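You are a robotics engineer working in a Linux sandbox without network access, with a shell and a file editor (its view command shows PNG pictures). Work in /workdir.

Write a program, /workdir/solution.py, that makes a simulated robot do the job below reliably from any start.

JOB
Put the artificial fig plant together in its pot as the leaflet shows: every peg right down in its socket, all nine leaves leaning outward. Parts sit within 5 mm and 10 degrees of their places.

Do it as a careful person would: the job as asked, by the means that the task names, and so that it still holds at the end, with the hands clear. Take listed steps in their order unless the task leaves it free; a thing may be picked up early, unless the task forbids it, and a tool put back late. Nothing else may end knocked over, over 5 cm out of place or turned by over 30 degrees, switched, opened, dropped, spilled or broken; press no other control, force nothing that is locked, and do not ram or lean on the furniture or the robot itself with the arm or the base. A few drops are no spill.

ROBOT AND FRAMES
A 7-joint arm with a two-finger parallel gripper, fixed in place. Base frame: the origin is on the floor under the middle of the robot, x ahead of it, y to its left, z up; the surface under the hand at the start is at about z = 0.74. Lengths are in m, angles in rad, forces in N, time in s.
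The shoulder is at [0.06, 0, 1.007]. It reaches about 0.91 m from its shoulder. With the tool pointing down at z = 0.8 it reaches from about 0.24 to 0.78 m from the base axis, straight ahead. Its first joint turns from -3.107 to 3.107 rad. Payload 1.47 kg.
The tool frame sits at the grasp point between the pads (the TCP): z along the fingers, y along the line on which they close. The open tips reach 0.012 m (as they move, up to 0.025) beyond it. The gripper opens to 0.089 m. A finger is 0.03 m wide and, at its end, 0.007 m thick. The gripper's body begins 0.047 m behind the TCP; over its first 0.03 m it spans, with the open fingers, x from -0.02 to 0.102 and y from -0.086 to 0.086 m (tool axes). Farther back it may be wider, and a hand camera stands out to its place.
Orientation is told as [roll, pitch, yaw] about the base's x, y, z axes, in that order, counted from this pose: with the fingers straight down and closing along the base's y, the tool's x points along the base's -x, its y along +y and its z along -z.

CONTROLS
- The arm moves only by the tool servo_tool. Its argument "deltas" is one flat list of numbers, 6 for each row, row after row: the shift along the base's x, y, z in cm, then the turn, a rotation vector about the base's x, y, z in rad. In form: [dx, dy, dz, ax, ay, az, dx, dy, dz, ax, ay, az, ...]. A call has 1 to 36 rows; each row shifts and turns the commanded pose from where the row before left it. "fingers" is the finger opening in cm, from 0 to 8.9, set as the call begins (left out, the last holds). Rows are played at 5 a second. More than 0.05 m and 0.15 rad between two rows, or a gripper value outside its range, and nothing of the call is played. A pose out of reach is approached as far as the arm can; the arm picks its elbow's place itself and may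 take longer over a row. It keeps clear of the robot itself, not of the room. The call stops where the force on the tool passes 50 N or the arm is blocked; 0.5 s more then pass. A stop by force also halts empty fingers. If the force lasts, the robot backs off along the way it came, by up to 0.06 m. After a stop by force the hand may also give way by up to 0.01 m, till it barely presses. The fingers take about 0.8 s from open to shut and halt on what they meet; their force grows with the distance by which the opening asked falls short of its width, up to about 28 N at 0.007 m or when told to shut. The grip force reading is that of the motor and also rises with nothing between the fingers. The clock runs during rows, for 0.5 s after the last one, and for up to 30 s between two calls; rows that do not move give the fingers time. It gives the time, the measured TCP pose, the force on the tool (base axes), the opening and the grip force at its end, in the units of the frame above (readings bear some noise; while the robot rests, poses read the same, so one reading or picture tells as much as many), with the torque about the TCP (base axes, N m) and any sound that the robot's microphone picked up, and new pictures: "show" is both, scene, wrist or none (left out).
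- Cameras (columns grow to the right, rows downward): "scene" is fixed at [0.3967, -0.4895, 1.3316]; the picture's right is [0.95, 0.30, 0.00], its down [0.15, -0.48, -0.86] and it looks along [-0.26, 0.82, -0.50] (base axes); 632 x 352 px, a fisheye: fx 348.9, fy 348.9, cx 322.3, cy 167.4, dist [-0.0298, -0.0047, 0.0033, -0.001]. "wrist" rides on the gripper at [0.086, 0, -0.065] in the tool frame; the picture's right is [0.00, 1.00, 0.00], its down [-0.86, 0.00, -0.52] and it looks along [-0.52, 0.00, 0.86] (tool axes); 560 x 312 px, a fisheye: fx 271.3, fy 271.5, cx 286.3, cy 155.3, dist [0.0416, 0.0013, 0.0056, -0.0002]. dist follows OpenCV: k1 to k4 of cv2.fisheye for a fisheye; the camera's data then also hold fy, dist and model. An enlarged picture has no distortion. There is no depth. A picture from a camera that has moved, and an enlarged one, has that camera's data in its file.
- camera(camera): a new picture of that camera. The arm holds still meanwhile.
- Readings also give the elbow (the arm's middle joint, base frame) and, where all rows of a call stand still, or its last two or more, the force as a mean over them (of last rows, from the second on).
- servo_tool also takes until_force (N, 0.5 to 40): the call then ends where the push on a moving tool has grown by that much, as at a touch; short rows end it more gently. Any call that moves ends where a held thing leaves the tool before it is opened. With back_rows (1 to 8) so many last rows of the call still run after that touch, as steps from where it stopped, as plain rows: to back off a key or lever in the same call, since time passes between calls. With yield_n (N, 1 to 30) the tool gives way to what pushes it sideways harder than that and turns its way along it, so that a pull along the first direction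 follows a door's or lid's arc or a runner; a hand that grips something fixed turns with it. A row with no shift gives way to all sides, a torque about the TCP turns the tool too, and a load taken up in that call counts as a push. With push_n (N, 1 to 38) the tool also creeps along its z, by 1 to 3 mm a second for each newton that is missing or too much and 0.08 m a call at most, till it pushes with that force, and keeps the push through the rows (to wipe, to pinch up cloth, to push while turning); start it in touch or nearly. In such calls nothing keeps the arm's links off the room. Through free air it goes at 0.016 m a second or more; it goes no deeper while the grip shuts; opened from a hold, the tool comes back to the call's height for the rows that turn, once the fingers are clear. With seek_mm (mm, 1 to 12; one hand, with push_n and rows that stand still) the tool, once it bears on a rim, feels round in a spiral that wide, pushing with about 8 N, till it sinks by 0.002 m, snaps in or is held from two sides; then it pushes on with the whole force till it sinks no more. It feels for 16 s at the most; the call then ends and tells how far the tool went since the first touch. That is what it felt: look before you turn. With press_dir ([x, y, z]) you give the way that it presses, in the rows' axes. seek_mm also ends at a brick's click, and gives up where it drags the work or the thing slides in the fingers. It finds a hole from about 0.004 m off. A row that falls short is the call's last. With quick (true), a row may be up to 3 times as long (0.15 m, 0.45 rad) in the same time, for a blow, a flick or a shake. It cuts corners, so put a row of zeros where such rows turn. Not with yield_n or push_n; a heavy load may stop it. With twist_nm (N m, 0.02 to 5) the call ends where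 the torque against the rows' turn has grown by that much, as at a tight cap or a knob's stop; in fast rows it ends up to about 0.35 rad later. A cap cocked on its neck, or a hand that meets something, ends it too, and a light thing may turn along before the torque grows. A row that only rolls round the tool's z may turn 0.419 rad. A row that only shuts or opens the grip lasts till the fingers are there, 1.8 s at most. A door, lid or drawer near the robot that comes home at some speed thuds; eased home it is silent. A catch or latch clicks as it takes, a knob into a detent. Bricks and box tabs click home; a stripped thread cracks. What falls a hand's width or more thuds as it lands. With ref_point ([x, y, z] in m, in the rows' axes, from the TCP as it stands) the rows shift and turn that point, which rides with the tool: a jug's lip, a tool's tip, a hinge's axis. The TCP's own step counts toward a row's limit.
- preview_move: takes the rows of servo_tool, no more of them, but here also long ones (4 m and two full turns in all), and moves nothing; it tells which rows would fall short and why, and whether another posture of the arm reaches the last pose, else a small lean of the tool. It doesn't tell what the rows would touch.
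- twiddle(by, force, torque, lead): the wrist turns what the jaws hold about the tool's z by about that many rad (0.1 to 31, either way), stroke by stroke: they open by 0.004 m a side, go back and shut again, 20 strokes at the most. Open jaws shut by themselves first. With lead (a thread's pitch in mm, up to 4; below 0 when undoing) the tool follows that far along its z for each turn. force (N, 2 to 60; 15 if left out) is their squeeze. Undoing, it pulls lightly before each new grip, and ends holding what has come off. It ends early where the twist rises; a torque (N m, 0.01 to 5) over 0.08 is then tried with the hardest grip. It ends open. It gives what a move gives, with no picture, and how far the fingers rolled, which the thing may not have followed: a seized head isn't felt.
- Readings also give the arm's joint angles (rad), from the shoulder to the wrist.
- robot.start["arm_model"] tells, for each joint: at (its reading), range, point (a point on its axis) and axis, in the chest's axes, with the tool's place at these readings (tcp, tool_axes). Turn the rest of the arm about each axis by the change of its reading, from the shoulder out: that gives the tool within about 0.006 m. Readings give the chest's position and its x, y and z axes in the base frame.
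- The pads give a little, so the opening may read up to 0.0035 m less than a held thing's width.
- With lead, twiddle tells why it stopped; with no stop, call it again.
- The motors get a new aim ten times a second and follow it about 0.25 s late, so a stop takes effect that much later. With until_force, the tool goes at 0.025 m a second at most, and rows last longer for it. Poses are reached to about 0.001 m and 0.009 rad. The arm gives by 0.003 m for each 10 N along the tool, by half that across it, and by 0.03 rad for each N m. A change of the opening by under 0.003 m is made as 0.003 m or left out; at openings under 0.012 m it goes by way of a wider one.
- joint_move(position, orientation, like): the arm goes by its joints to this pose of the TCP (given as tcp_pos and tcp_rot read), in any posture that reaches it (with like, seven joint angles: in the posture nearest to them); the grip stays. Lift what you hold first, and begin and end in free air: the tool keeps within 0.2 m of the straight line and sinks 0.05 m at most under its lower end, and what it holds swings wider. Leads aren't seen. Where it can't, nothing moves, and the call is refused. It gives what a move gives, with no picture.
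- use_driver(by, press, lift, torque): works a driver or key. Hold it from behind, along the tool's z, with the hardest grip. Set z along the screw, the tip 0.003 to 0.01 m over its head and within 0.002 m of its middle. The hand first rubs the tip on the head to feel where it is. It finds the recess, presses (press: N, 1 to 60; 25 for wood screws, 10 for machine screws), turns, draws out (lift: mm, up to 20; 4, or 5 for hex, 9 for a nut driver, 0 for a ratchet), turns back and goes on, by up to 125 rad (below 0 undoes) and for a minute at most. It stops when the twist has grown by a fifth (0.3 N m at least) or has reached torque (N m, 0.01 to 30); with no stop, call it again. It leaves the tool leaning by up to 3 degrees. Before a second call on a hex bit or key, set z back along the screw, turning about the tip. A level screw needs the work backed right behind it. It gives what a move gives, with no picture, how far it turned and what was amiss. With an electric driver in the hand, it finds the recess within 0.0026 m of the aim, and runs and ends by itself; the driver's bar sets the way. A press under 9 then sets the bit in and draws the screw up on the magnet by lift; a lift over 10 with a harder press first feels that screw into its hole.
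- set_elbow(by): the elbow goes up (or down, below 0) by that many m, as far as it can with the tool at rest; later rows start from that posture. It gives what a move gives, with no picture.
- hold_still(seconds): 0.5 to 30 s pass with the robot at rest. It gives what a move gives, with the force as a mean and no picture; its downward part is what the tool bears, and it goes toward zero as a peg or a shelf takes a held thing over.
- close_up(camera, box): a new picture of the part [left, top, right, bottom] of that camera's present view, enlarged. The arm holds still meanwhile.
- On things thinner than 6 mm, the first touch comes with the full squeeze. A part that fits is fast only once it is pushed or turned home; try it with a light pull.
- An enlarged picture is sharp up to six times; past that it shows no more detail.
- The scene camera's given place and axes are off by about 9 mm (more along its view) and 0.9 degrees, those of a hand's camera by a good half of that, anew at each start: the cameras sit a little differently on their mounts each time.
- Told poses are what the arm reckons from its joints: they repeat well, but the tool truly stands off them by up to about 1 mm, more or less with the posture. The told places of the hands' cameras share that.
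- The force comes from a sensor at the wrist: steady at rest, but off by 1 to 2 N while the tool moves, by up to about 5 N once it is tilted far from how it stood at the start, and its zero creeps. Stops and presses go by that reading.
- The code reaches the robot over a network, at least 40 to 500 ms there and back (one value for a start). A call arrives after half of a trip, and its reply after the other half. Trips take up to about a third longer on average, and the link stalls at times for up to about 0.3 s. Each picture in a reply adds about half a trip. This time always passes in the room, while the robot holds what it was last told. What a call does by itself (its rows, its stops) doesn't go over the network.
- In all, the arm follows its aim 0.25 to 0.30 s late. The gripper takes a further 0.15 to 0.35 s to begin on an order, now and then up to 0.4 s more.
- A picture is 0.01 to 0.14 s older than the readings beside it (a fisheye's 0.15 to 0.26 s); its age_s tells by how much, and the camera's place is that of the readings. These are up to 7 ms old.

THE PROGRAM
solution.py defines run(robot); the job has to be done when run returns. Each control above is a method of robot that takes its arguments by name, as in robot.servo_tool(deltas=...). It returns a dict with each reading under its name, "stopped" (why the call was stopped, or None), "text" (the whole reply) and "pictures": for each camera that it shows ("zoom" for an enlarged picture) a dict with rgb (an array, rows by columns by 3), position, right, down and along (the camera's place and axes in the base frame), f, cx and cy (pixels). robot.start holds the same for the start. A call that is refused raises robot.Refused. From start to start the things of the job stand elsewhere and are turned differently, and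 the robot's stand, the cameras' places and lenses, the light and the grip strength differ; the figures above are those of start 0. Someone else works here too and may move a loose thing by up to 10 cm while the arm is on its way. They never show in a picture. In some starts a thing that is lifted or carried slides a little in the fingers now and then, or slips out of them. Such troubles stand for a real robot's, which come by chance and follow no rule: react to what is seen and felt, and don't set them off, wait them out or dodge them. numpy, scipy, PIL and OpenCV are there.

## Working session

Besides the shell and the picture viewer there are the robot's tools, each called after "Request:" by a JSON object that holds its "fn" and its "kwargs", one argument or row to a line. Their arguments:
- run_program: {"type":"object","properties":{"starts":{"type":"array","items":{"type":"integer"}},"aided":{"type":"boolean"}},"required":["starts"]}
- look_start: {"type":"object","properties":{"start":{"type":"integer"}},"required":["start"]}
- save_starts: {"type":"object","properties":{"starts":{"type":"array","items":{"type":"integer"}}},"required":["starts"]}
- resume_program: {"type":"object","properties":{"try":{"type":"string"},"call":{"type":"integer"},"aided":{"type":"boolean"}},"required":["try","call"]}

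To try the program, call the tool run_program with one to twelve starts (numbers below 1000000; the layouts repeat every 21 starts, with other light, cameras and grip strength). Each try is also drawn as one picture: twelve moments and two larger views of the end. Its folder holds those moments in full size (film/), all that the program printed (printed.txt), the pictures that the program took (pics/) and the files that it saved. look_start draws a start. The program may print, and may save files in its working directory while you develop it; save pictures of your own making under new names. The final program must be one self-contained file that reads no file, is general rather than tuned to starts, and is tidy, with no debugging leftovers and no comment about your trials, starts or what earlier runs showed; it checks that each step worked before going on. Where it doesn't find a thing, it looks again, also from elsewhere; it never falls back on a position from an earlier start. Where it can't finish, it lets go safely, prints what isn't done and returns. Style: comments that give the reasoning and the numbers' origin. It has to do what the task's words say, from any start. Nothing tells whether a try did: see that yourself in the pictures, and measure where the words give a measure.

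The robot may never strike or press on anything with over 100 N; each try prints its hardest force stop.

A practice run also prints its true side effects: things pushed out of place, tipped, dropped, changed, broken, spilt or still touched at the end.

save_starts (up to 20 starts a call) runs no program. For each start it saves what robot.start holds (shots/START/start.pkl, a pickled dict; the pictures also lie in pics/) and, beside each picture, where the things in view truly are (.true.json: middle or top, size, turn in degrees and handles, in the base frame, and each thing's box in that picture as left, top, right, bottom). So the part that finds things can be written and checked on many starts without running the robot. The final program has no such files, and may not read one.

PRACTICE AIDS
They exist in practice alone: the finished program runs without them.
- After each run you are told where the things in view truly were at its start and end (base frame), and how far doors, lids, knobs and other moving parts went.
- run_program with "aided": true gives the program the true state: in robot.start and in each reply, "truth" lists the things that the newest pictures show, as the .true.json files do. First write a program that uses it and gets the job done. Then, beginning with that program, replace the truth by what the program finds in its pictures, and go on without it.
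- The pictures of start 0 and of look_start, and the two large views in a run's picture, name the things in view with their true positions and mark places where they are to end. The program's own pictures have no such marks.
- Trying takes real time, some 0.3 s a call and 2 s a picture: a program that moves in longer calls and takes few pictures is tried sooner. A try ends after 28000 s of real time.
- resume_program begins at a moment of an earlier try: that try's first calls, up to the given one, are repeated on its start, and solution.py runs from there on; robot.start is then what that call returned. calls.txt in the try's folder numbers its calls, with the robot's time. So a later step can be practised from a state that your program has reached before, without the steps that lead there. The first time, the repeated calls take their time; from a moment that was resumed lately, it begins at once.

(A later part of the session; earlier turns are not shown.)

Request:
{"fn": "run_program", "kwargs": {
  "starts": [54,44,49,55,56,58],
  "aided": true
}}

```text
start 54: the program ran to its end; ended at 1545 s after 1002 calls; force stops 0; side effects: none; picture: runs/026_start54/film.png
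truly, at the start (base frame, m): white plant pot middle [0.557, -0.105, 0.784], turned -54.0 degrees; gravel bed middle [0.359, -0.004, 0.748], turned 98.0 degrees; long trunk piece middle [0.598, 0.041, 0.787], turned -128.0 degrees; large plastic leaf middle [0.722, 0.059, 0.797], turned 11.0 degrees; large plastic leaf middle [0.705, 0.146, 0.797], turned 11.0 degrees; large plastic leaf middle [0.497, 0.412, 0.744], turned 16.0 degrees; medium trunk piece middle [0.362, 0.442, 0.777], turned -139.0 degrees; medium plastic leaf middle [0.609, -0.245, 0.744], turned -8.0 degrees; medium plastic leaf middle [0.557, -0.371, 0.747], turned -65.0 degrees; medium plastic leaf middle [0.638, -0.52, 0.744], turned 55.0 degrees; short trunk piece middle [0.394, 0.14, 0.774], turned -77.0 degrees; small plastic leaf middle [0.436, -0.1, 0.744], turned 56.0 degrees; small plastic leaf middle [0.29, -0.383, 0.736], turned -180.0 degrees; small plastic leaf middle [0.418, -0.445, 0.797], turned 2.0 degrees; plastic bud middle [0.393, -0.51, 0.784], turned -88.0 degrees; stem holder middle [0.463, -0.412, 0.753], turned -88.0 degrees
truly, at the end (base frame, m): white plant pot middle [0.557, -0.105, 0.784], turned -54.0 degrees; gravel bed middle [0.556, -0.105, 0.82], turned 104.0 degrees; long trunk piece middle [0.562, -0.112, 0.851], turned -54.0 degrees; large plastic leaf middle [0.722, 0.059, 0.797], turned 11.0 degrees; large plastic leaf middle [0.705, 0.146, 0.797], turned 11.0 degrees; large plastic leaf middle [0.497, 0.412, 0.744], turned 16.0 degrees; medium trunk piece middle [0.362, 0.442, 0.777], turned -139.0 degrees; medium plastic leaf middle [0.461, 0.31, 0.744], turned 0.0 degrees; medium plastic leaf middle [0.557, -0.376, 0.747], turned -87.0 degrees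; medium plastic leaf middle [0.638, -0.52, 0.744], turned 55.0 degrees; short trunk piece middle [0.394, 0.14, 0.774], turned -77.0 degrees; small plastic leaf middle [0.349, 0.276, 0.744], turned -59.0 degrees; small plastic leaf middle [0.29, -0.383, 0.736], turned -180.0 degrees; small plastic leaf middle [0.418, -0.445, 0.797], turned 2.0 degrees; plastic bud middle [0.393, -0.51, 0.784], turned -88.0 degrees; leaflet middle [0.804, -0.365, 0.873], turned -92.0 degrees
632 Setback: the medium leaf had to be slid free.
714 Setback: the medium leaf had to be slid free.
795 Setback: the medium leaf had to be slid free.
877 Setback: the medium leaf had to be slid free.
961 Setback: the medium leaf had to be slid free.
1044 Setback: the medium leaf had to be slid free.
1124 Setback: the medium leaf had to be slid free.
1208 Setback: the medium leaf had to be slid free.
1290 Setback: the medium leaf had to be slid free.
1373 Setback: the medium leaf had to be slid free.
1456 Setback: the medium leaf had to be slid free.
1540 Setback: the medium leaf had to be slid free.
1545 Not done. Still to be put in: large leaf, large leaf, large leaf, medium trunk, medium leaf, medium leaf, medium leaf, short trunk, small leaf, small leaf, small leaf, bud
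lacking 12 cpu 216

start 44: the program ran to its end; ended at 1213 s after 954 calls; force stops 0; side effects: none; picture: runs/026_start44/film.png
truly, at the start (base frame, m): white plant pot middle [0.557, -0.1, 0.784], turned -37.0 degrees; gravel bed middle [0.37, -0.151, 0.748], turned -68.0 degrees; long trunk piece middle [0.326, 0.362, 0.782], turned 170.0 degrees; large plastic leaf middle [0.686, 0.078, 0.744], turned -155.0 degrees; large plastic leaf middle [0.638, 0.269, 0.797], turned -18.0 degrees; large plastic leaf middle [0.706, 0.366, 0.747], turned -18.0 degrees; medium trunk piece middle [0.462, 0.099, 0.777], turned 128.0 degrees; medium plastic leaf middle [0.604, -0.294, 0.757], turned -113.0 degrees; medium plastic leaf middle [0.601, -0.4, 0.8], turned -2.0 degrees; medium plastic leaf middle [0.638, -0.521, 0.747], turned -12.0 degrees; short trunk piece middle [0.533, 0.419, 0.778], turned 157.0 degrees; small plastic leaf middle [0.509, -0.259, 0.747], turned 26.0 degrees; small plastic leaf middle [0.33, -0.331, 0.744], turned 95.0 degrees; small plastic leaf middle [0.455, -0.396, 0.758], turned -169.0 degrees; plastic bud middle [0.435, -0.491, 0.784], turned -92.0 degrees; leaflet middle [0.798, -0.247, 0.873], turned -89.0 degrees
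truly, at the end (base frame, m): white plant pot middle [0.557, -0.1, 0.784], turned -37.0 degrees; gravel bed middle [0.557, -0.1, 0.82], turned -29.0 degrees; long trunk piece middle [0.549, -0.103, 0.851], turned -158.0 degrees; large plastic leaf middle [0.57, -0.01, 0.909], turned 82.0 degrees; large plastic leaf middle [0.473, -0.132, 0.909], turned -158.0 degrees; large plastic leaf middle [0.628, -0.156, 0.909], turned -38.0 degrees; medium trunk piece middle [0.557, -0.107, 0.91], turned 82.0 degrees; medium plastic leaf middle [0.502, -0.057, 0.967], turned 142.0 degrees; medium plastic leaf middle [0.622, -0.075, 0.967], turned 22.0 degrees; medium plastic leaf middle [0.548, -0.168, 0.967], turned -98.0 degrees; short trunk piece middle [0.559, -0.093, 0.961], turned 81.0 degrees; small plastic leaf middle [0.51, -0.118, 1.011], turned -159.0 degrees; small plastic leaf middle [0.597, -0.131, 1.011], turned -39.0 degrees; small plastic leaf middle [0.565, -0.049, 1.011], turned 81.0 degrees; plastic bud middle [0.558, -0.099, 1.013], turned 20.0 degrees
1213 The plant is complete.
lacking 0 cpu 68

start 49: the program ran to its end; ended at 1173 s after 952 calls; force stops 0; side effects: none; picture: runs/026_start49/film.png
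truly, at the start (base frame, m): white plant pot middle [0.505, 0.089, 0.784], turned -78.0 degrees; gravel bed middle [0.672, 0.077, 0.748], turned -102.0 degrees; long trunk piece middle [0.359, 0.187, 0.782], turned -132.0 degrees; large plastic leaf middle [0.619, 0.257, 0.749], turned -23.0 degrees; large plastic leaf middle [0.692, 0.357, 0.797], turned -14.0 degrees; large plastic leaf middle [0.679, 0.501, 0.744], turned 147.0 degrees; medium trunk piece middle [0.571, 0.409, 0.782], turned -106.0 degrees; medium plastic leaf middle [0.574, -0.129, 0.744], turned 132.0 degrees; medium plastic leaf middle [0.598, -0.281, 0.747], turned 26.0 degrees; medium plastic leaf middle [0.571, -0.422, 0.744], turned -137.0 degrees; short trunk piece middle [0.327, 0.312, 0.774], turned -112.0 degrees; small plastic leaf middle [0.467, -0.092, 0.754], turned 77.0 degrees; small plastic leaf middle [0.422, -0.236, 0.797], turned 2.0 degrees; small plastic leaf middle [0.324, -0.3, 0.744], turned -98.0 degrees; plastic bud middle [0.4, -0.365, 0.784], turned -88.0 degrees; stem holder middle [0.47, -0.267, 0.753], turned -88.0 degrees
truly, at the end (base frame, m): white plant pot middle [0.505, 0.089, 0.784], turned -78.0 degrees; gravel bed middle [0.504, 0.088, 0.82], turned -94.0 degrees; long trunk piece middle [0.511, 0.095, 0.851], turned 42.0 degrees; large plastic leaf middle [0.419, 0.117, 0.909], turned 162.0 degrees; large plastic leaf middle [0.522, 0.0, 0.909], turned -78.0 degrees; large plastic leaf middle [0.572, 0.149, 0.909], turned 42.0 degrees; medium trunk piece middle [0.499, 0.084, 0.91], turned 42.0 degrees; medium plastic leaf middle [0.491, 0.157, 0.967], turned 102.0 degrees; medium plastic leaf middle [0.453, 0.043, 0.967], turned -138.0 degrees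; medium plastic leaf middle [0.57, 0.067, 0.967], turned -18.0 degrees; short trunk piece middle [0.499, 0.091, 0.961], turned 162.0 degrees; small plastic leaf middle [0.542, 0.124, 1.011], turned 42.0 degrees; small plastic leaf middle [0.456, 0.105, 1.011], turned 162.0 degrees; small plastic leaf middle [0.515, 0.04, 1.011], turned -78.0 degrees; plastic bud middle [0.504, 0.09, 1.013], turned 136.0 degrees
1173 The plant is complete.
lacking 0 cpu 71

start 55: the program ran to its end; ended at 1680 s after 1056 calls; force stops 0; side effects: fig leaf22 on the floor; picture: runs/026_start55/film.png
truly, at the start (base frame, m): white plant pot middle [0.462, 0.333, 0.784], turned -52.0 degrees; gravel bed middle [0.565, 0.417, 0.748], turned -49.0 degrees; long trunk piece middle [0.529, 0.2, 0.782], turned -165.0 degrees; large plastic leaf middle [0.363, 0.529, 0.797], turned 45.0 degrees; large plastic leaf middle [0.324, 0.659, 0.744], turned 137.0 degrees; large plastic leaf middle [0.254, 0.781, 0.744], turned 58.0 degrees; medium trunk piece middle [0.371, 0.248, 0.777], turned -157.0 degrees; medium plastic leaf middle [0.611, 0.294, 0.744], turned 118.0 degrees; medium plastic leaf middle [0.731, 0.107, 0.8], turned 48.0 degrees; medium plastic leaf middle [0.813, -0.001, 0.755], turned 177.0 degrees; short trunk piece middle [0.064, 0.627, 0.774], turned 53.0 degrees; small plastic leaf middle [0.545, 0.057, 0.759], turned 17.0 degrees; small plastic leaf middle [0.615, 0.027, 0.797], turned 48.0 degrees; small plastic leaf middle [0.744, -0.059, 0.747], turned -55.0 degrees; plastic bud middle [0.692, -0.079, 0.784], turned -42.0 degrees; stem holder middle [0.226, 0.516, 0.753], turned -45.0 degrees
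truly, at the end (base frame, m): white plant pot middle [0.462, 0.333, 0.784], turned -52.0 degrees; gravel bed middle [0.462, 0.333, 0.82], turned -30.0 degrees; long trunk piece middle [0.465, 0.341, 0.851], turned 68.0 degrees; large plastic leaf middle [0.496, 0.416, 0.909], turned 68.0 degrees; large plastic leaf middle [0.372, 0.321, 0.909], turned -172.0 degrees; large plastic leaf middle [0.517, 0.262, 0.909], turned -52.0 degrees; medium trunk piece middle [0.469, 0.334, 0.91], turned -172.0 degrees; medium plastic leaf middle [0.419, 0.388, 0.967], turned 128.0 degrees; medium plastic leaf middle [0.531, 0.343, 0.967], turned 8.0 degrees; medium plastic leaf middle [0.436, 0.269, 0.967], turned -112.0 degrees; short trunk piece middle [0.457, 0.333, 0.962], turned -172.0 degrees; small plastic leaf middle [0.496, 0.294, 1.01], turned -52.0 degrees; small plastic leaf middle [0.484, 0.381, 1.01], turned 68.0 degrees; small plastic leaf middle [-0.369, 0.394, 0.014], turned 145.0 degrees; plastic bud middle [0.693, -0.079, 0.784], turned -42.0 degrees; stem holder middle [0.67, 0.04, 0.753], turned -42.0 degrees
1155 Setback: the small leaf slipped out of the fingers.
1392 Setback: not where it was: small leaf.
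1426 Setback: not where it was: small leaf.
1461 Setback: not where it was: small leaf.
1495 Setback: not where it was: small leaf.
1526 Setback: not where it was: small leaf.
1574 Setback: not where it was: small leaf.
1606 Setback: not where it was: small leaf.
1635 Setback: not where it was: small leaf.
1653 Setback: not where it was: small leaf.
1672 Setback: no free way for the hand.
1672 Setback: no free way for the hand.
1680 Not done. Still to be put in: small leaf, bud
lacking 2 cpu 148

start 56: the program ran to its end; ended at 1099 s after 901 calls; force stops 0; side effects: none; picture: runs/026_start56/film.png
truly, at the start (base frame, m): white plant pot middle [0.494, 0.076, 0.784], turned 160.0 degrees; gravel bed middle [0.356, 0.084, 0.748], turned -91.0 degrees; long trunk piece middle [0.636, 0.205, 0.782], turned -35.0 degrees; large plastic leaf middle [0.606, 0.347, 0.797], turned -12.0 degrees; large plastic leaf middle [0.624, 0.433, 0.797], turned -12.0 degrees; large plastic leaf middle [0.642, 0.519, 0.797], turned -12.0 degrees; medium trunk piece middle [0.349, 0.411, 0.777], turned -166.0 degrees; medium plastic leaf middle [0.602, -0.056, 0.744], turned 179.0 degrees; medium plastic leaf middle [0.655, -0.156, 0.744], turned 10.0 degrees; medium plastic leaf middle [0.61, -0.328, 0.744], turned 153.0 degrees; short trunk piece middle [0.44, 0.228, 0.774], turned -131.0 degrees; small plastic leaf middle [0.408, -0.071, 0.797], turned -20.0 degrees; small plastic leaf middle [0.386, -0.131, 0.797], turned -20.0 degrees; small plastic leaf middle [0.364, -0.191, 0.797], turned -20.0 degrees; plastic bud middle [0.317, -0.242, 0.784], turned -110.0 degrees; stem holder middle [0.418, -0.177, 0.753], turned -110.0 degrees
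truly, at the end (base frame, m): white plant pot middle [0.494, 0.076, 0.784], turned 160.0 degrees; gravel bed middle [0.493, 0.075, 0.82], turned -118.0 degrees; long trunk piece middle [0.501, 0.082, 0.851], turned 40.0 degrees; large plastic leaf middle [0.563, 0.133, 0.909], turned 40.0 degrees; large plastic leaf middle [0.409, 0.106, 0.909], turned 160.0 degrees; large plastic leaf middle [0.51, -0.013, 0.909], turned -80.0 degrees; medium trunk piece middle [0.488, 0.071, 0.91], turned 40.0 degrees; medium plastic leaf middle [0.441, 0.032, 0.967], turned -140.0 degrees; medium plastic leaf middle [0.559, 0.052, 0.967], turned -20.0 degrees; medium plastic leaf middle [0.481, 0.144, 0.967], turned 100.0 degrees; short trunk piece middle [0.499, 0.08, 0.961], turned 42.0 degrees; small plastic leaf middle [0.505, 0.026, 1.011], turned -78.0 degrees; small plastic leaf middle [0.532, 0.11, 1.011], turned 42.0 degrees; small plastic leaf middle [0.446, 0.092, 1.011], turned 162.0 degrees; plastic bud middle [0.494, 0.076, 1.013], turned -116.0 degrees; stem holder middle [0.418, -0.177, 0.753], turned -110.0 degrees
1099 The plant is complete.
lacking 0 cpu 69

start 58: the program ran to its end; ended at 1298 s after 1030 calls; force stops 0; side effects: none; picture: runs/026_start58/film.png
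truly, at the start (base frame, m): white plant pot middle [0.571, 0.126, 0.784], turned -124.0 degrees; gravel bed middle [0.436, 0.048, 0.748], turned -89.0 degrees; long trunk piece middle [0.386, 0.215, 0.782], turned -160.0 degrees; large plastic leaf middle [0.635, 0.313, 0.797], turned 0.0 degrees; large plastic leaf middle [0.635, 0.401, 0.797], turned 0.0 degrees; large plastic leaf middle [0.608, 0.515, 0.744], turned -45.0 degrees; medium trunk piece middle [0.344, 0.475, 0.778], turned -116.0 degrees; medium plastic leaf middle [0.562, -0.093, 0.744], turned 162.0 degrees; medium plastic leaf middle [0.636, -0.269, 0.744], turned -11.0 degrees; medium plastic leaf middle [0.6, -0.359, 0.8], turned 10.0 degrees; short trunk piece middle [0.344, 0.337, 0.774], turned 115.0 degrees; small plastic leaf middle [0.465, -0.048, 0.744], turned 45.0 degrees; small plastic leaf middle [0.497, -0.283, 0.749], turned -86.0 degrees; small plastic leaf middle [0.367, -0.332, 0.754], turned -84.0 degrees; plastic bud middle [0.442, -0.403, 0.784], turned -80.0 degrees; stem holder middle [0.498, -0.296, 0.753], turned -80.0 degrees
truly, at the end (base frame, m): white plant pot middle [0.571, 0.126, 0.784], turned -124.0 degrees; gravel bed middle [0.571, 0.126, 0.82], turned -146.0 degrees; long trunk piece middle [0.567, 0.134, 0.851], turned 116.0 degrees; large plastic leaf middle [0.531, 0.207, 0.909], turned 116.0 degrees; large plastic leaf middle [0.661, 0.12, 0.909], turned -4.0 degrees; large plastic leaf middle [0.521, 0.052, 0.909], turned -124.0 degrees; medium trunk piece middle [0.575, 0.133, 0.91], turned -124.0 degrees; medium plastic leaf middle [0.502, 0.13, 0.967], turned 176.0 degrees; medium plastic leaf middle [0.61, 0.184, 0.967], turned 56.0 degrees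; medium plastic leaf middle [0.602, 0.064, 0.967], turned -64.0 degrees; short trunk piece middle [0.568, 0.121, 0.961], turned -124.0 degrees; small plastic leaf middle [0.543, 0.085, 1.011], turned -124.0 degrees; small plastic leaf middle [0.622, 0.124, 1.011], turned -4.0 degrees; small plastic leaf middle [0.549, 0.172, 1.011], turned 116.0 degrees; plastic bud middle [0.571, 0.127, 1.013], turned -67.0 degrees
534 Setback: the small leaf did not stay as it was put down.
1298 The plant is complete.
lacking 0 cpu 84
```

```bash
cd /workdir && wc -l src/*.py && ls runs | tail -20 && ls runs/026_start54 runs/026_start55 | head -60
```

```text
   407 src/a_geom.py
   219 src/b_sight.py
   190 src/c_arm.py
   102 src/d_room.py
   278 src/e_find.py
   314 src/f_plan.py
   194 src/g_plant.py
   512 src/h_job.py
  2216 total
022_start50
023_start44
023_start49
023_start50
023_start53
023_start55
023_start56
023_start57
023_start58
023_start59
023_start60
023_start61
024_start44
025_start44
026_start44
026_start49
026_start54
026_start55
026_start56
026_start58
runs/026_start54:
calls.txt
film
film.png
log.txt
pics
printed.txt
solution.py
start0.pkl
state_312.pkl
state_329.pkl
state_360.pkl
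state_393.pkl
state_420.pkl
state_447.pkl
state_478.pkl
state_500.pkl
state_527.pkl
state_549.pkl
state_576.pkl
state_598.pkl
state_625.pkl
state_647.pkl
state_674.pkl
state_696.pkl
state_723.pkl
state_745.pkl
state_772.pkl
state_794.pkl
state_821.pkl
state_843.pkl
state_870.pkl
state_892.pkl
state_919.pkl
state_941.pkl
state_968.pkl
state_990.pkl
v001_80_survey_pot.jpg
v002_80_survey_holder.jpg
v003_80_survey_holder.jpg
v004_327_gauge_pot.jpg
v005_335_take_gravel_bed.jpg
v006_338_take_gravel_bed.jpg
v007_340_take_gravel_bed.jpg
v008_342_take_gravel_bed.jpg
v009_345_pinch_gravel_bed.jpg
v010_351_insert_pot.jpg
v011_353_insert_pot.jpg
v012_355_lower_pot.jpg
v013_357_lower_pot.jpg
v014_360_let_go_pot.jpg
v015_365_take_long_trunk.jpg
v016_368_take_long_trunk.jpg
v017_370_take_long_trunk.jpg
v018_372_take_long_trunk.jpg
v019_375_pinch_long_trunk.jpg
v020_380_insert_pot.jpg
v021_382_insert_pot.jpg
v022_384_lower_pot.jpg
v023_386_lower_pot.jpg
```

```bash
cd /workdir && cat src/h_job.py
```

```text
# ---------------------------------------------------------------- the job

class Job:
    """Looks over the table, then moves one part at a time. Whatever goes wrong raises a Setback, after which
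    `advance` goes on from what is then known."""
    PATIENCE = 12  # setbacks in a row, with no part added, before it gives up

    def __init__(self, robot):
        self.hand = Hand(robot)
        self.scene = self.plant = self.planner = None
        self.table = 0.74  # as the task gives it, until the pot has been measured
        self.held = self.gripped = self.grasp = None  # a part, how it was gripped and how it was last seen to sit
        self.bound_for_plant = False
        self.way_back = None  # the pose to return to when the hand is down among things
        self.clues = []       # where things that are missing were last seen
        self.doubt = False    # whether the plant has to be looked over before the hand comes near it

    # ------------------------------------------------------------ moving and looking

    @property
    def things(self):
        return self.scene.things if self.scene else []

    def router(self, opening=0.0):
        load = self.held and apply(inv(self.grasp.G), self.held.shape.cloud(7 * MM))
        floor = self.plant.cloud[:, 2].max() if self.doubt else 0.0
        return Router(self.hand.joints, Room(self.things, self.table), max(opening, self.hand.opening), load, floor)

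    def move(self, T, posture=None, **how):
        """Moves the tool and makes sure that the load is still there. Tells whether the hand got to the end."""
        arrived = self.hand.go(T, **how) if posture is None else self.hand.repose(T, posture)
        if self.held:
            self.held.T = self.hand.T @ inv(self.grasp.G)
            if self.hand.opening < self.grasp.width - 4 * MM:  # the pads give by 3.5 mm at most
                part, self.held = self.held, None
                self.clues.append(part.middle)
                self.mistrust_plant()
                raise Setback('the %s slipped out of the fingers' % part.name)
        return arrived

    def mistrust_plant(self):
        """After a mishap near it. The pot is so light that it slides away at a touch that cannot be felt."""
        if self.plant and norm(self.hand.T[:2, 3] - self.plant.pot.T[:2, 3]) < 0.3:
            self.doubt = True

    def creep(self, T, step=8 * MM):
        """A short move close to things."""
        if not self.move(T, step=step, swing=0.05, rest=3, until_force=10):
            if not self.held:
                self.hand.joints.barred.append(T)
            self.mistrust_plant()
            raise Setback('the hand met something')

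    def withdraw(self):
        if self.way_back is not None:
            T, self.way_back = self.way_back, None
            self.move(T, step=10 * MM, swing=0.05, rest=1)

    def reaches(self, T, opening=None):
        """Travels to a pose through free air, if there is a way."""
        self.withdraw()
        hand = self.hand
        stages = self.router(opening or 0.0).route(hand.T, hand.q, T)
        if stages is None:
            return False
        stopped = False
        with contextlib.suppress(hand.robot.Refused):
            stopped = not all(self.move(*stage) for stage in stages)
            if not stopped and hand.can_go(T):
                stopped = not self.move(T, rest=3, opening=opening)
                if not stopped:
                    return True
        hand.joints.barred.append(T)
        if stopped:
            self.mistrust_plant()
            raise Setback('the arm stopped short')
        return False

    def travel(self, *poses, opening=None):
        """Travels to the first of these poses that can be reached."""
        if not any(self.reaches(T, opening) for T in poses):
            self.hand.joints.barred.append(poses[0])
            raise Setback('no free way for the hand')

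    def ring(self, target, count, stances, above=0.0):
        """Goes round a target and yields at up to `count` stops. stances: distances and slants, best first."""
        self.withdraw()
        router, stops = self.router(), []
        for heading in bearing(target) + (np.arange(count) + 0.5) * 2 * np.pi / count:
            for distance, slant in stances:
                T = viewpoint(target, distance, heading, slant * DEG, above)
                q = self.hand.joints.solve(T)
                if q is not None and router.clear(T, q, 30 * MM):
                    stops.append((q[6], T))
                    break
        for _, T in sorted(stops, key=lambda stop: stop[0], reverse=bool(self.hand.q[6] > 0)):
            if self.reaches(T):
                yield T

    # ------------------------------------------------------------ finding things

    def sweep(self):
        """Fisheye pictures of the whole table, from two arcs round the robot that end where the table does. The
        picture's long side lies along the radius, and the fingers are shut to hide little."""
        hand, views = self.hand, []
        start = angle = bearing(hand.T[:3, 3])

        def stop(radius, height, side):
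            eye = np.array([0.06 + radius * np.cos(angle), radius * np.sin(angle), self.table + height])
            return viewpoint(eye, 0, angle + side * np.pi / 2, 12 * DEG)

        inner, outer = (0.38, 0.35, 1), (0.57, 0.39, -1)
        hand.grip(0)
        with contextlib.suppress(hand.robot.Refused):
            hand.repose(stop(*inner), hand.joints.solve(stop(*inner)))
        # The top fills 0.25 to 0.5 of a picture from over it, and under 0.1 once the outer arc has left it.
        for arc, way, ended in ((inner, -1, lambda blue: blue < 0.2), (outer, 1, lambda blue: blue < 0.12 and angle > start),
                                (inner, -1, lambda blue: angle < start + 0.45)):
            while True:
                self.reaches(stop(*arc))
                views.append(hand.look())
                if ended(bluish(views[-1].rgb).mean()) or way * (angle - start) > 2.1:
                    break
                angle += way * 17 * DEG
        return views

    def survey(self):
        hand = self.hand
        hand.calibrate([hand.lens])
        views = self.sweep()
        scene = self.scene = Scene(views, self.table)
        # The pot and the holders are large and are seen from all round, so they tell how the camera is turned.
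        scene.find(views, FIXTURES[:3])
        hand.calibrate([hand.lens, views[0]], [(t, best_views(t, views, 6)) for t in scene.things], 6 * MM, views)
        for thing in scene.things:
            settle(thing, best_views(thing, views, 4), scene.things, 2 * MM, starts=4)
        scene.find(views, self.missing())
        if self.missing():
            self.search(lambda: not self.missing())

    def missing(self):
        known = collections.Counter((t.kind, t.size) for t in self.things + [self.held] if t)
        return list((collections.Counter(FIXTURES + STEPS) - known).elements())

    def lose(self, thing):
        self.things.remove(thing)
        self.clues.append(thing.middle)

    def search(self, enough):
        """Looks for what is missing: where it was last seen, and then all over the table until it has enough."""
        self.withdraw()
        self.hand.grip(0)
        low, high = self.scene.edge.min(0), self.scene.edge.max(0)
        places = [p for p in itertools.product(*(np.arange(a + 0.1, b, 0.2) for a, b in zip(low, high)))
                  if inside(self.scene.edge, p) > 0.05 and norm(p) < 0.8]
        clues, self.clues = self.clues, []
        places.sort(key=lambda p: norm(p - (clues[0] if clues else self.hand.T[:3, 3])[:2]))
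        for k, place in enumerate(clues + places):
            if not self.missing() or k >= len(clues) and enough():
                return
            target = np.r_[place[:2], self.table + 0.02]
            views = [self.hand.look() for _ in self.ring(target, 6, ((0.33, 28), (0.42, 28), (0.5, 15), (0.42, 42)))]
            if views:
                for thing in [t for t in self.things if t.kind != 'leaflet' and not self.in_plant(t)]:
                    if norm(thing.middle - target) < 0.2 and all(
                            self.scene.gone(thing, view) for view in best_views(thing, views, 2) or views):
                        self.things.remove(thing)
                self.scene.find(views, self.missing(), target)

    def in_plant(self, thing):
        return self.plant is not None and thing in [self.plant.pot] + self.plant.parts

    def gauge(self):
        """Measures the pot from close by. That gives the table's height, the turn of the three-sided socket and,
        with the fingers, the last word on how the camera sits."""
        hand = self.hand
        pot = next(t for t in self.things if t.kind == 'pot')
        boss = apply(pot.T, UP * POT_BOSS * MM)
        hand.grip(30 * MM)
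        views = [hand.look(boss, 0.06) for _ in self.ring(boss, 4, ((0.19, 25), (0.25, 20), (0.32, 15)), 0.1)]
        if len(views) < 2 or fit(pot, views, self.things, [3, 3, 2, 0.2, 0.2, 0.1], 8 * MM) < 0.5:
            self.lose(pot)
            raise Setback('the pot is not where it was')
        hand.grip(20 * MM)
        hand.calibrate(views + [hand.look(apply(hand.T, UP * 0.01), 0.03)], [(pot, views)], 2.5 * MM, views)
        pot.T = pot.T @ turn(z=key_turn(pot, views))
        self.table = self.scene.table = pot.T[2, 3]
        self.plant, self.planner = Plant(pot), Planner(hand.joints, self.table, self.scene.edge)

    # ------------------------------------------------------------ looking the plant over

    def find_pot(self):
        """Finds the pot near where it stood, by looking in under the leaves."""
        pot = self.plant.pot
        views = [self.hand.look() for _ in self.ring(pot.middle, 8, ((0.45, 42), (0.56, 42), (0.5, 28), (0.55, 15)))]
        found = self.scene.without([pot] + self.plant.parts).find(views, [('pot', None)], pot.middle)
        if not found:
            raise Setback('the pot is not to be seen')
        pot.T = shift(*(found[0].T - pot.T)[:2, 3]) @ pot.T
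        self.plant.carry(pot)

    def review(self):
        """Looks at the plant from all round, and keeps in it only the parts that are down in their sockets."""
        plant, pot, X = self.plant, self.plant.pot, self.plant.cloud
        middle = np.r_[pot.T[:2, 3], max(X[:, 2].max() - 0.1, pot.middle[2])]
        stances = (0.3, 35), (0.36, 35), (0.4, 22), (0.45, 12)
        views = [self.hand.look(X, 0.015) for _ in self.ring(middle, 4, stances)]
        tries = [([d, d, 1, 0.1, 0.1, 0.1], 2 * d * MM) for d in (2, 7)]
        if len(views) < 2 or refit(pot, views, self.things, tries) < 0.5:
            self.find_pot()
            raise Setback('the pot had moved')
        plant.measure(views, self.things)
        self.doubt, astray = False, []
        for part in plant.parts[::-1]:
            if plant.on(part) or part.kind == 'gravel' and plant.parts[1:]:
                continue  # what stands on it shows that it is in place
            agrees = fit_in_place(part, views, self.things)
            if agrees > 0.45 and seated(part, 3 * MM):  # from this far, heights are good to 1 mm
                plant.carry(part)
                continue
            plant.parts.remove(part)
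            astray.append(part.name)
            if agrees < 0.6:
                self.lose(part)
        if astray:
            raise Setback('not in place: ' + ', '.join(astray))

    # ------------------------------------------------------------ taking a part

    def order(self):
        return Order(self.planner, self.plant, self.things)

    def close_look(self, part, *more):
        """An enlarged picture of a part's handle and what is near it, and of other points if given."""
        X = part.cloud(7 * MM)
        return self.hand.look(np.concatenate([X[norm(X - centre(part)) < 0.05], *more]), 4 * MM)

    def inspect(self, part, poses, opening):
        """Measures a loose part from the first of these poses that can be reached, or else from any side, and
        makes sure that its neighbours are still there too."""
        self.travel(*poses, *(viewpoint(part.middle, 0.25, bearing(part.middle) + heading * DEG, 25 * DEG)
                              for heading in (90, -90, 45, -45, 135, -135, 0)), opening=opening)
        wide, view = self.hand.look(), self.hand.look(part.cloud(7 * MM), 12 * MM)
        moved = [t for t in self.things if t is not part and t.kind != 'leaflet' and not self.in_plant(t)
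                 and norm(t.middle - centre(part)) < 0.25 and self.scene.gone(t, wide)]
        if all(settle(part, [view], self.things, reach) < 0.65 for reach in (6 * MM, 12 * MM, 4 * MM)):
            moved.append(part)
        for thing in moved:
            self.lose(thing)
        if moved:
            raise Setback('not where it was: ' + ', '.join(t.name for t in moved))
        return view

    def drag(self, part):
        """Slides a part that cannot be taken as it lies under the shut fingers, and then looks for it anew."""
        part.parked += 1
        self.inspect(part, [], 0.0)
        plan = self.planner.drag(part, [t for t in self.things if t is not part])
        if plan is None:
            raise Setback('no way to move the ' + part.name)
        start, way = plan
        self.travel(shift(z=STANDOFF) @ start, opening=0.0)
        self.way_back = self.hand.T
        self.lose(part)
        self.creep(shift(z=12 * MM) @ start)
        self.move(shift(z=-12 * MM) @ start, step=1.2 * MM, until_force=2)
        self.move(shift(*way * STANDOFF) @ self.hand.T, step=3 * MM, push_n=2)
        self.way_back = shift(z=STANDOFF) @ self.hand.T
        self.mistrust_plant()
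        raise Setback('the %s had to be slid free' % part.name)

    def take(self, part, for_plant):
        hand = self.hand

        def planned():
            plan = self.order().into_plant(part) if for_plant else self.order().aside(part)
            if plan is None:
                raise Setback('no way to take the %s as it lies' % part.name)
            return plan.grasp

        # One picture tells distance poorly, so the first is taken from beside the way in.
        grasp = planned()
        views = [self.inspect(part, [part.T @ grasp.G @ shift(0, side * aside, -back) for aside, back in (
            (0.08, 0.08), (0.06, 0.13), (0.04, 0.06)) for side in (1, -1)], grasp.opening)]
        grasp = planned()
        self.travel(part.T @ grasp.G @ shift(z=-STANDOFF), opening=grasp.opening)
        self.way_back = hand.T
        for back, reach in ((15 * MM, 4 * MM), (0, 2 * MM), (0, 1.5 * MM), (0, 1.5 * MM)):
            view = self.close_look(part)
            if settle(part, views + [view], self.things, reach) < 0.5 or agreement(part.traces[-1:]) < 0.4:
                self.lose(part)
                raise Setback('the %s has moved' % part.name)
            if apart(hand.T @ shift(z=0.02), part.T @ grasp.G @ shift(z=0.02))[0] < 0.6 * MM:
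                break
            self.creep(part.T @ grasp.G @ shift(z=-back))
        self.pinch(part, grasp)
        self.bound_for_plant = for_plant

    def pinch(self, part, grasp):
        hand = self.hand
        G, way = inv(part.T) @ hand.T, way_out(part)
        if not -3.5 * MM < hand.grip(0) - grasp.width < 2.5 * MM:
            hand.grip(grasp.opening)
            self.lose(part)
            raise Setback('the fingers did not close on the ' + part.name)
        self.things.remove(part)
        self.held, self.way_back, self.bound_for_plant = part, None, False
        self.grasp = self.gripped = Grasp(part, centred(part, G))
        self.move(shift(*way * STANDOFF) @ hand.T, step=8 * MM, rest=2)
        self.regard(self.close_look(part))

    def regard(self, view):
        """Measures how the held part sits; it may slide and pivot between the pads. One picture hardly tells
        its distance, so that is kept as it was gripped unless the part has plainly moved."""
        part, G = self.held, self.gripped.G
        view = copy.copy(view)
        view.opening -= 1.6 * MM  # next to the pads their shadow hides the part's edges
        part.T = view.tool @ inv(G)
        pivot = jaws(part, G)
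        sight = pivot[:3, 3] - apply(inv(part.T), view.T[:3, 3])
        pivot = pivot @ turn(y=np.arctan2(sight @ pivot[:3, 0], sight[2]))  # z along the line of sight
        tries = ([0.7, 0.3, 0.1, 1.5, 1, 1.5], 2 * MM), ([4, 0.3, 2, 4, 10, 4], 8 * MM)
        if refit(part, [view], self.things, tries, pivot) < 0.6:
            self.bound_for_plant = False
            raise Setback('the %s is not seen as it was gripped' % part.name)
        self.grasp = Grasp(part, inv(part.T) @ view.tool)
        distance, angle = apart(inv(G) @ pivot, inv(self.grasp.G) @ pivot)
        if distance > 1.5 * MM or angle > 4 * DEG:
            self.gripped = self.grasp

    # ------------------------------------------------------------ putting it in

    def sight(self, part, reach):
        """Measures a base with the part over it or in it. A trunk stands loosely and tips with its load."""
        base = part.base
        X = base.cloud(7 * MM)
        view = self.close_look(part, X[X[:, 2] > X[:, 2].max() - 0.05])
        if part is self.held:
            part.T = view.tool @ inv(self.grasp.G)
        tip, spin = (0.2, 0.1) if base.kind == 'pot' else (1.5, 2)
        tries = [([d, d, d / 2, tip * wide, tip * wide, spin * wide], 2 * d * MM)
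                 for d, wide in ((reach / MM / 2, 1), (3, 1.5), (8, 2))]
        start = base.T
        if refit(base, [view], self.things + [part], tries, np.eye(4)) < 0.55:
            base.T, self.doubt = start, True
            raise Setback('the plant is not where it was')
        self.plant.carry(base)
        return view

    def offset(self, reach):
        """Where the tip of the held part's peg is, from where it belongs and in the socket's axes."""
        part, tip = self.held, UP * -peg_length(self.held)
        self.regard(self.sight(part, reach))
        return apply(inv(part.place) @ part.T, tip) - tip

    def over_seat(self, height, nudge=(0, 0, 0)):
        """The tool's pose with the held part at a height over its seat. nudge: x and y (mm) and a tilt (degrees)."""
        tip = shift(z=-peg_length(self.held))
        return (self.held.place @ shift(nudge[0] * MM, nudge[1] * MM, height)
                @ tip @ turn(y=nudge[2] * DEG) @ inv(tip) @ self.grasp.G)

    def lower(self, nudge):
        """Lines the peg up with its socket and pushes it in. Tells whether it went right down."""
        part, peg = self.held, peg_length(self.held)
        for _ in range(3):  # each move errs by about 0.4 mm; a leaf's slot takes 1.1 along and 0.7 across
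            self.creep(self.over_seat(peg + 2.5 * MM, nudge), 4 * MM)
            if (abs(self.offset(1.5 * MM)[:2] / MM - nudge[:2]) < (0.6, 0.35)).all():
                break
        # The trunks give way under the push, so it aims well past the seat and ends by force.
        for push in (5, 8, 12):
            self.move(self.over_seat(-6 * MM, nudge), step=1.2 * MM, rest=1, until_force=push)
            height, nudge = self.offset(3 * MM)[2], (0, 0, 0)
            if not MM < height < peg - 5 * MM:  # else it is in the socket, but rubbing
                break
        if abs(height - peg) < 5 * MM:
            # It stands on the socket's rim. That tells what the picture cannot: how far it is from the camera.
            sight = unit(apply(part.T, -UP * peg) - (self.hand.T @ MOUNT @ self.hand.error)[:3, 3])
            part.T = shift(*sight * np.clip((peg - height) / (sight @ part.place[:3, 2]), -8 * MM, 8 * MM)) @ part.T
            self.grasp = self.gripped = Grasp(part, inv(part.T) @ self.hand.T)
        return height < 2 * MM  # that is as well as one picture tells it

    def insert(self):
        plant, part, peg = self.plant, self.held, peg_length(self.held)
        part.base, seats = plant.base(part), plant.seats(part)
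        costs = [self.planner.seat_cost(self.planner.socket_room(part.at(place), self.things), place, self.grasp)
                 for place in plant.places(part)]
        self.bound_for_plant = (plant.lacking[0] == (part.kind, part.size) and min(costs) < np.inf
                                and self.grasp.gap(self.grasp.trunk) > -1.5 * MM)
        if not self.bound_for_plant:
            raise Setback('the %s cannot go in as it is held' % part.name)
        part.seat = seats[np.argmin(costs)]
        # The first look is from over the whole plant, in case it has been moved.
        clear = max(plant.cloud[:, 2].max() + 10 * MM - part.place[2, 3], 35 * MM)
        self.travel(self.over_seat(peg + clear), self.over_seat(peg + 35 * MM))
        self.way_back = self.hand.T
        self.offset(5 * MM)
        self.creep(self.over_seat(peg + 10 * MM))
        self.offset(3 * MM)
        tilt = 4 * (part.kind == 'leaf')  # then one edge of the peg finds the slot first
        if not any(map(self.lower, ((0, 0, 0), (0, 0, 0), (0, 0, tilt), (1.2, 0, -tilt), (-1.2, 0, 0)))):
            self.bound_for_plant = False
            raise Setback('the %s does not go in' % part.name)
        self.let_go(self.grasp.release)
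        plant.attach(part, part.seat)
        self.doubt = True
        if fit_in_place(part, [self.sight(part, 6 * MM)], self.things) > 0.55 and seated(part, 1.5 * MM):
            plant.carry(part)
            self.doubt = not plant.lacking  # the finished plant is looked over once more

    def let_go(self, opening):
        """Opens the fingers and draws them back along their own length."""
        self.things.append(self.held)
        self.held = self.way_back = None
        self.hand.grip(opening)
        self.move(self.hand.T @ shift(z=-STANDOFF), step=6 * MM, rest=3)

    def park(self):
        part, order = self.held, self.order()
        self.withdraw()
        end = self.planner.parking(part, self.grasp, self.things, lambda T: order.later(part, T))
        if end is None:
            raise Setback('no room to put down the ' + part.name)
        self.travel(shift(z=STANDOFF) @ end @ self.grasp.G)
        self.way_back = self.hand.T
        with contextlib.suppress(Setback):
            self.regard(self.close_look(part))
        self.move(shift(z=6 * MM) @ end @ self.grasp.G, step=10 * MM, until_force=4)
        self.move(shift(z=-MM) @ end @ self.grasp.G, step=1.2 * MM, rest=1, until_force=3)
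        part.parked += 1
        self.let_go(self.grasp.opening)
        part.T = settled(part, part.T)
        if settle(part, [self.hand.look(part.cloud(7 * MM), 15 * MM)], self.things, 8 * MM) < 0.65:
            self.lose(part)
            raise Setback('the %s did not stay as it was put down' % part.name)

    # ------------------------------------------------------------ all of it

    @property
    def lacking(self):
        return self.plant.lacking if self.plant else STEPS

    def at_hand(self):
        """Whether the thing that is needed next has been found."""
        due = self.lacking[0] if self.plant else FIXTURES[0]
        return any((t.kind, t.size) == due and not self.in_plant(t) for t in self.things)

    def advance(self):
        """Does the next thing that is needed."""
        if self.scene is None:
            self.survey()
        elif self.held and self.bound_for_plant and not self.doubt:
            self.insert()
        elif self.held:
            self.park()
        elif self.doubt:
            self.review()
        elif self.clues or not self.at_hand():
            self.search(self.at_hand)
            if not self.at_hand():
                raise Setback('not found: ' + ', '.join(Thing(*m).name for m in self.missing()))
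        elif self.plant is None:
            self.gauge()
        else:
            part, how = self.order().next(*self.lacking[0])
            if how == 'drag':
                self.drag(part)
            else:
                self.take(part, how == 'in')

    def build(self):
        setbacks, fewest = 0, len(STEPS)
        while (self.lacking or self.doubt) and setbacks < self.PATIENCE:
            try:
                self.advance()
            except (Setback, self.hand.robot.Refused) as setback:
                print('Setback: %s.' % setback)
                setbacks += 1
                if setbacks % 5 == 0:  # what was out of reach may not be from here
                    self.hand.joints.barred.clear()
            if len(self.lacking) < fewest:
                print('The %s is in.' % self.plant.parts[-1].name)
                setbacks, fewest = 0, len(self.lacking)
                self.hand.joints.barred.clear()

    def leave(self):
        """Puts down what is still in the hand, and lifts the hand clear of everything."""
        with contextlib.suppress(Setback):
            if self.held:
                self.park()
        with contextlib.suppress(Setback):
            self.withdraw()
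            if self.held:
                drop = self.held.cloud(7 * MM)[:, 2].min() - self.table + 5 * MM
                self.move(shift(z=-drop) @ self.hand.T, step=4 * MM, rest=1, until_force=3)
                self.let_go(self.grasp.opening)
        up = self.router().rise(self.hand.T, self.hand.q, self.table + 0.4)  # the plant is 0.31 m high
        if up:
            self.hand.go(up[0], rest=2)


def run(robot):
    job = Job(robot)
    try:
        job.build()
    finally:
        job.leave()
    if job.lacking:
        print('Not done. Still to be put in:', ', '.join(Thing(*step).name for step in job.lacking))
    else:
        print('All parts were put in, but the last check could not be made.' if job.doubt else 'The plant is complete.')
```

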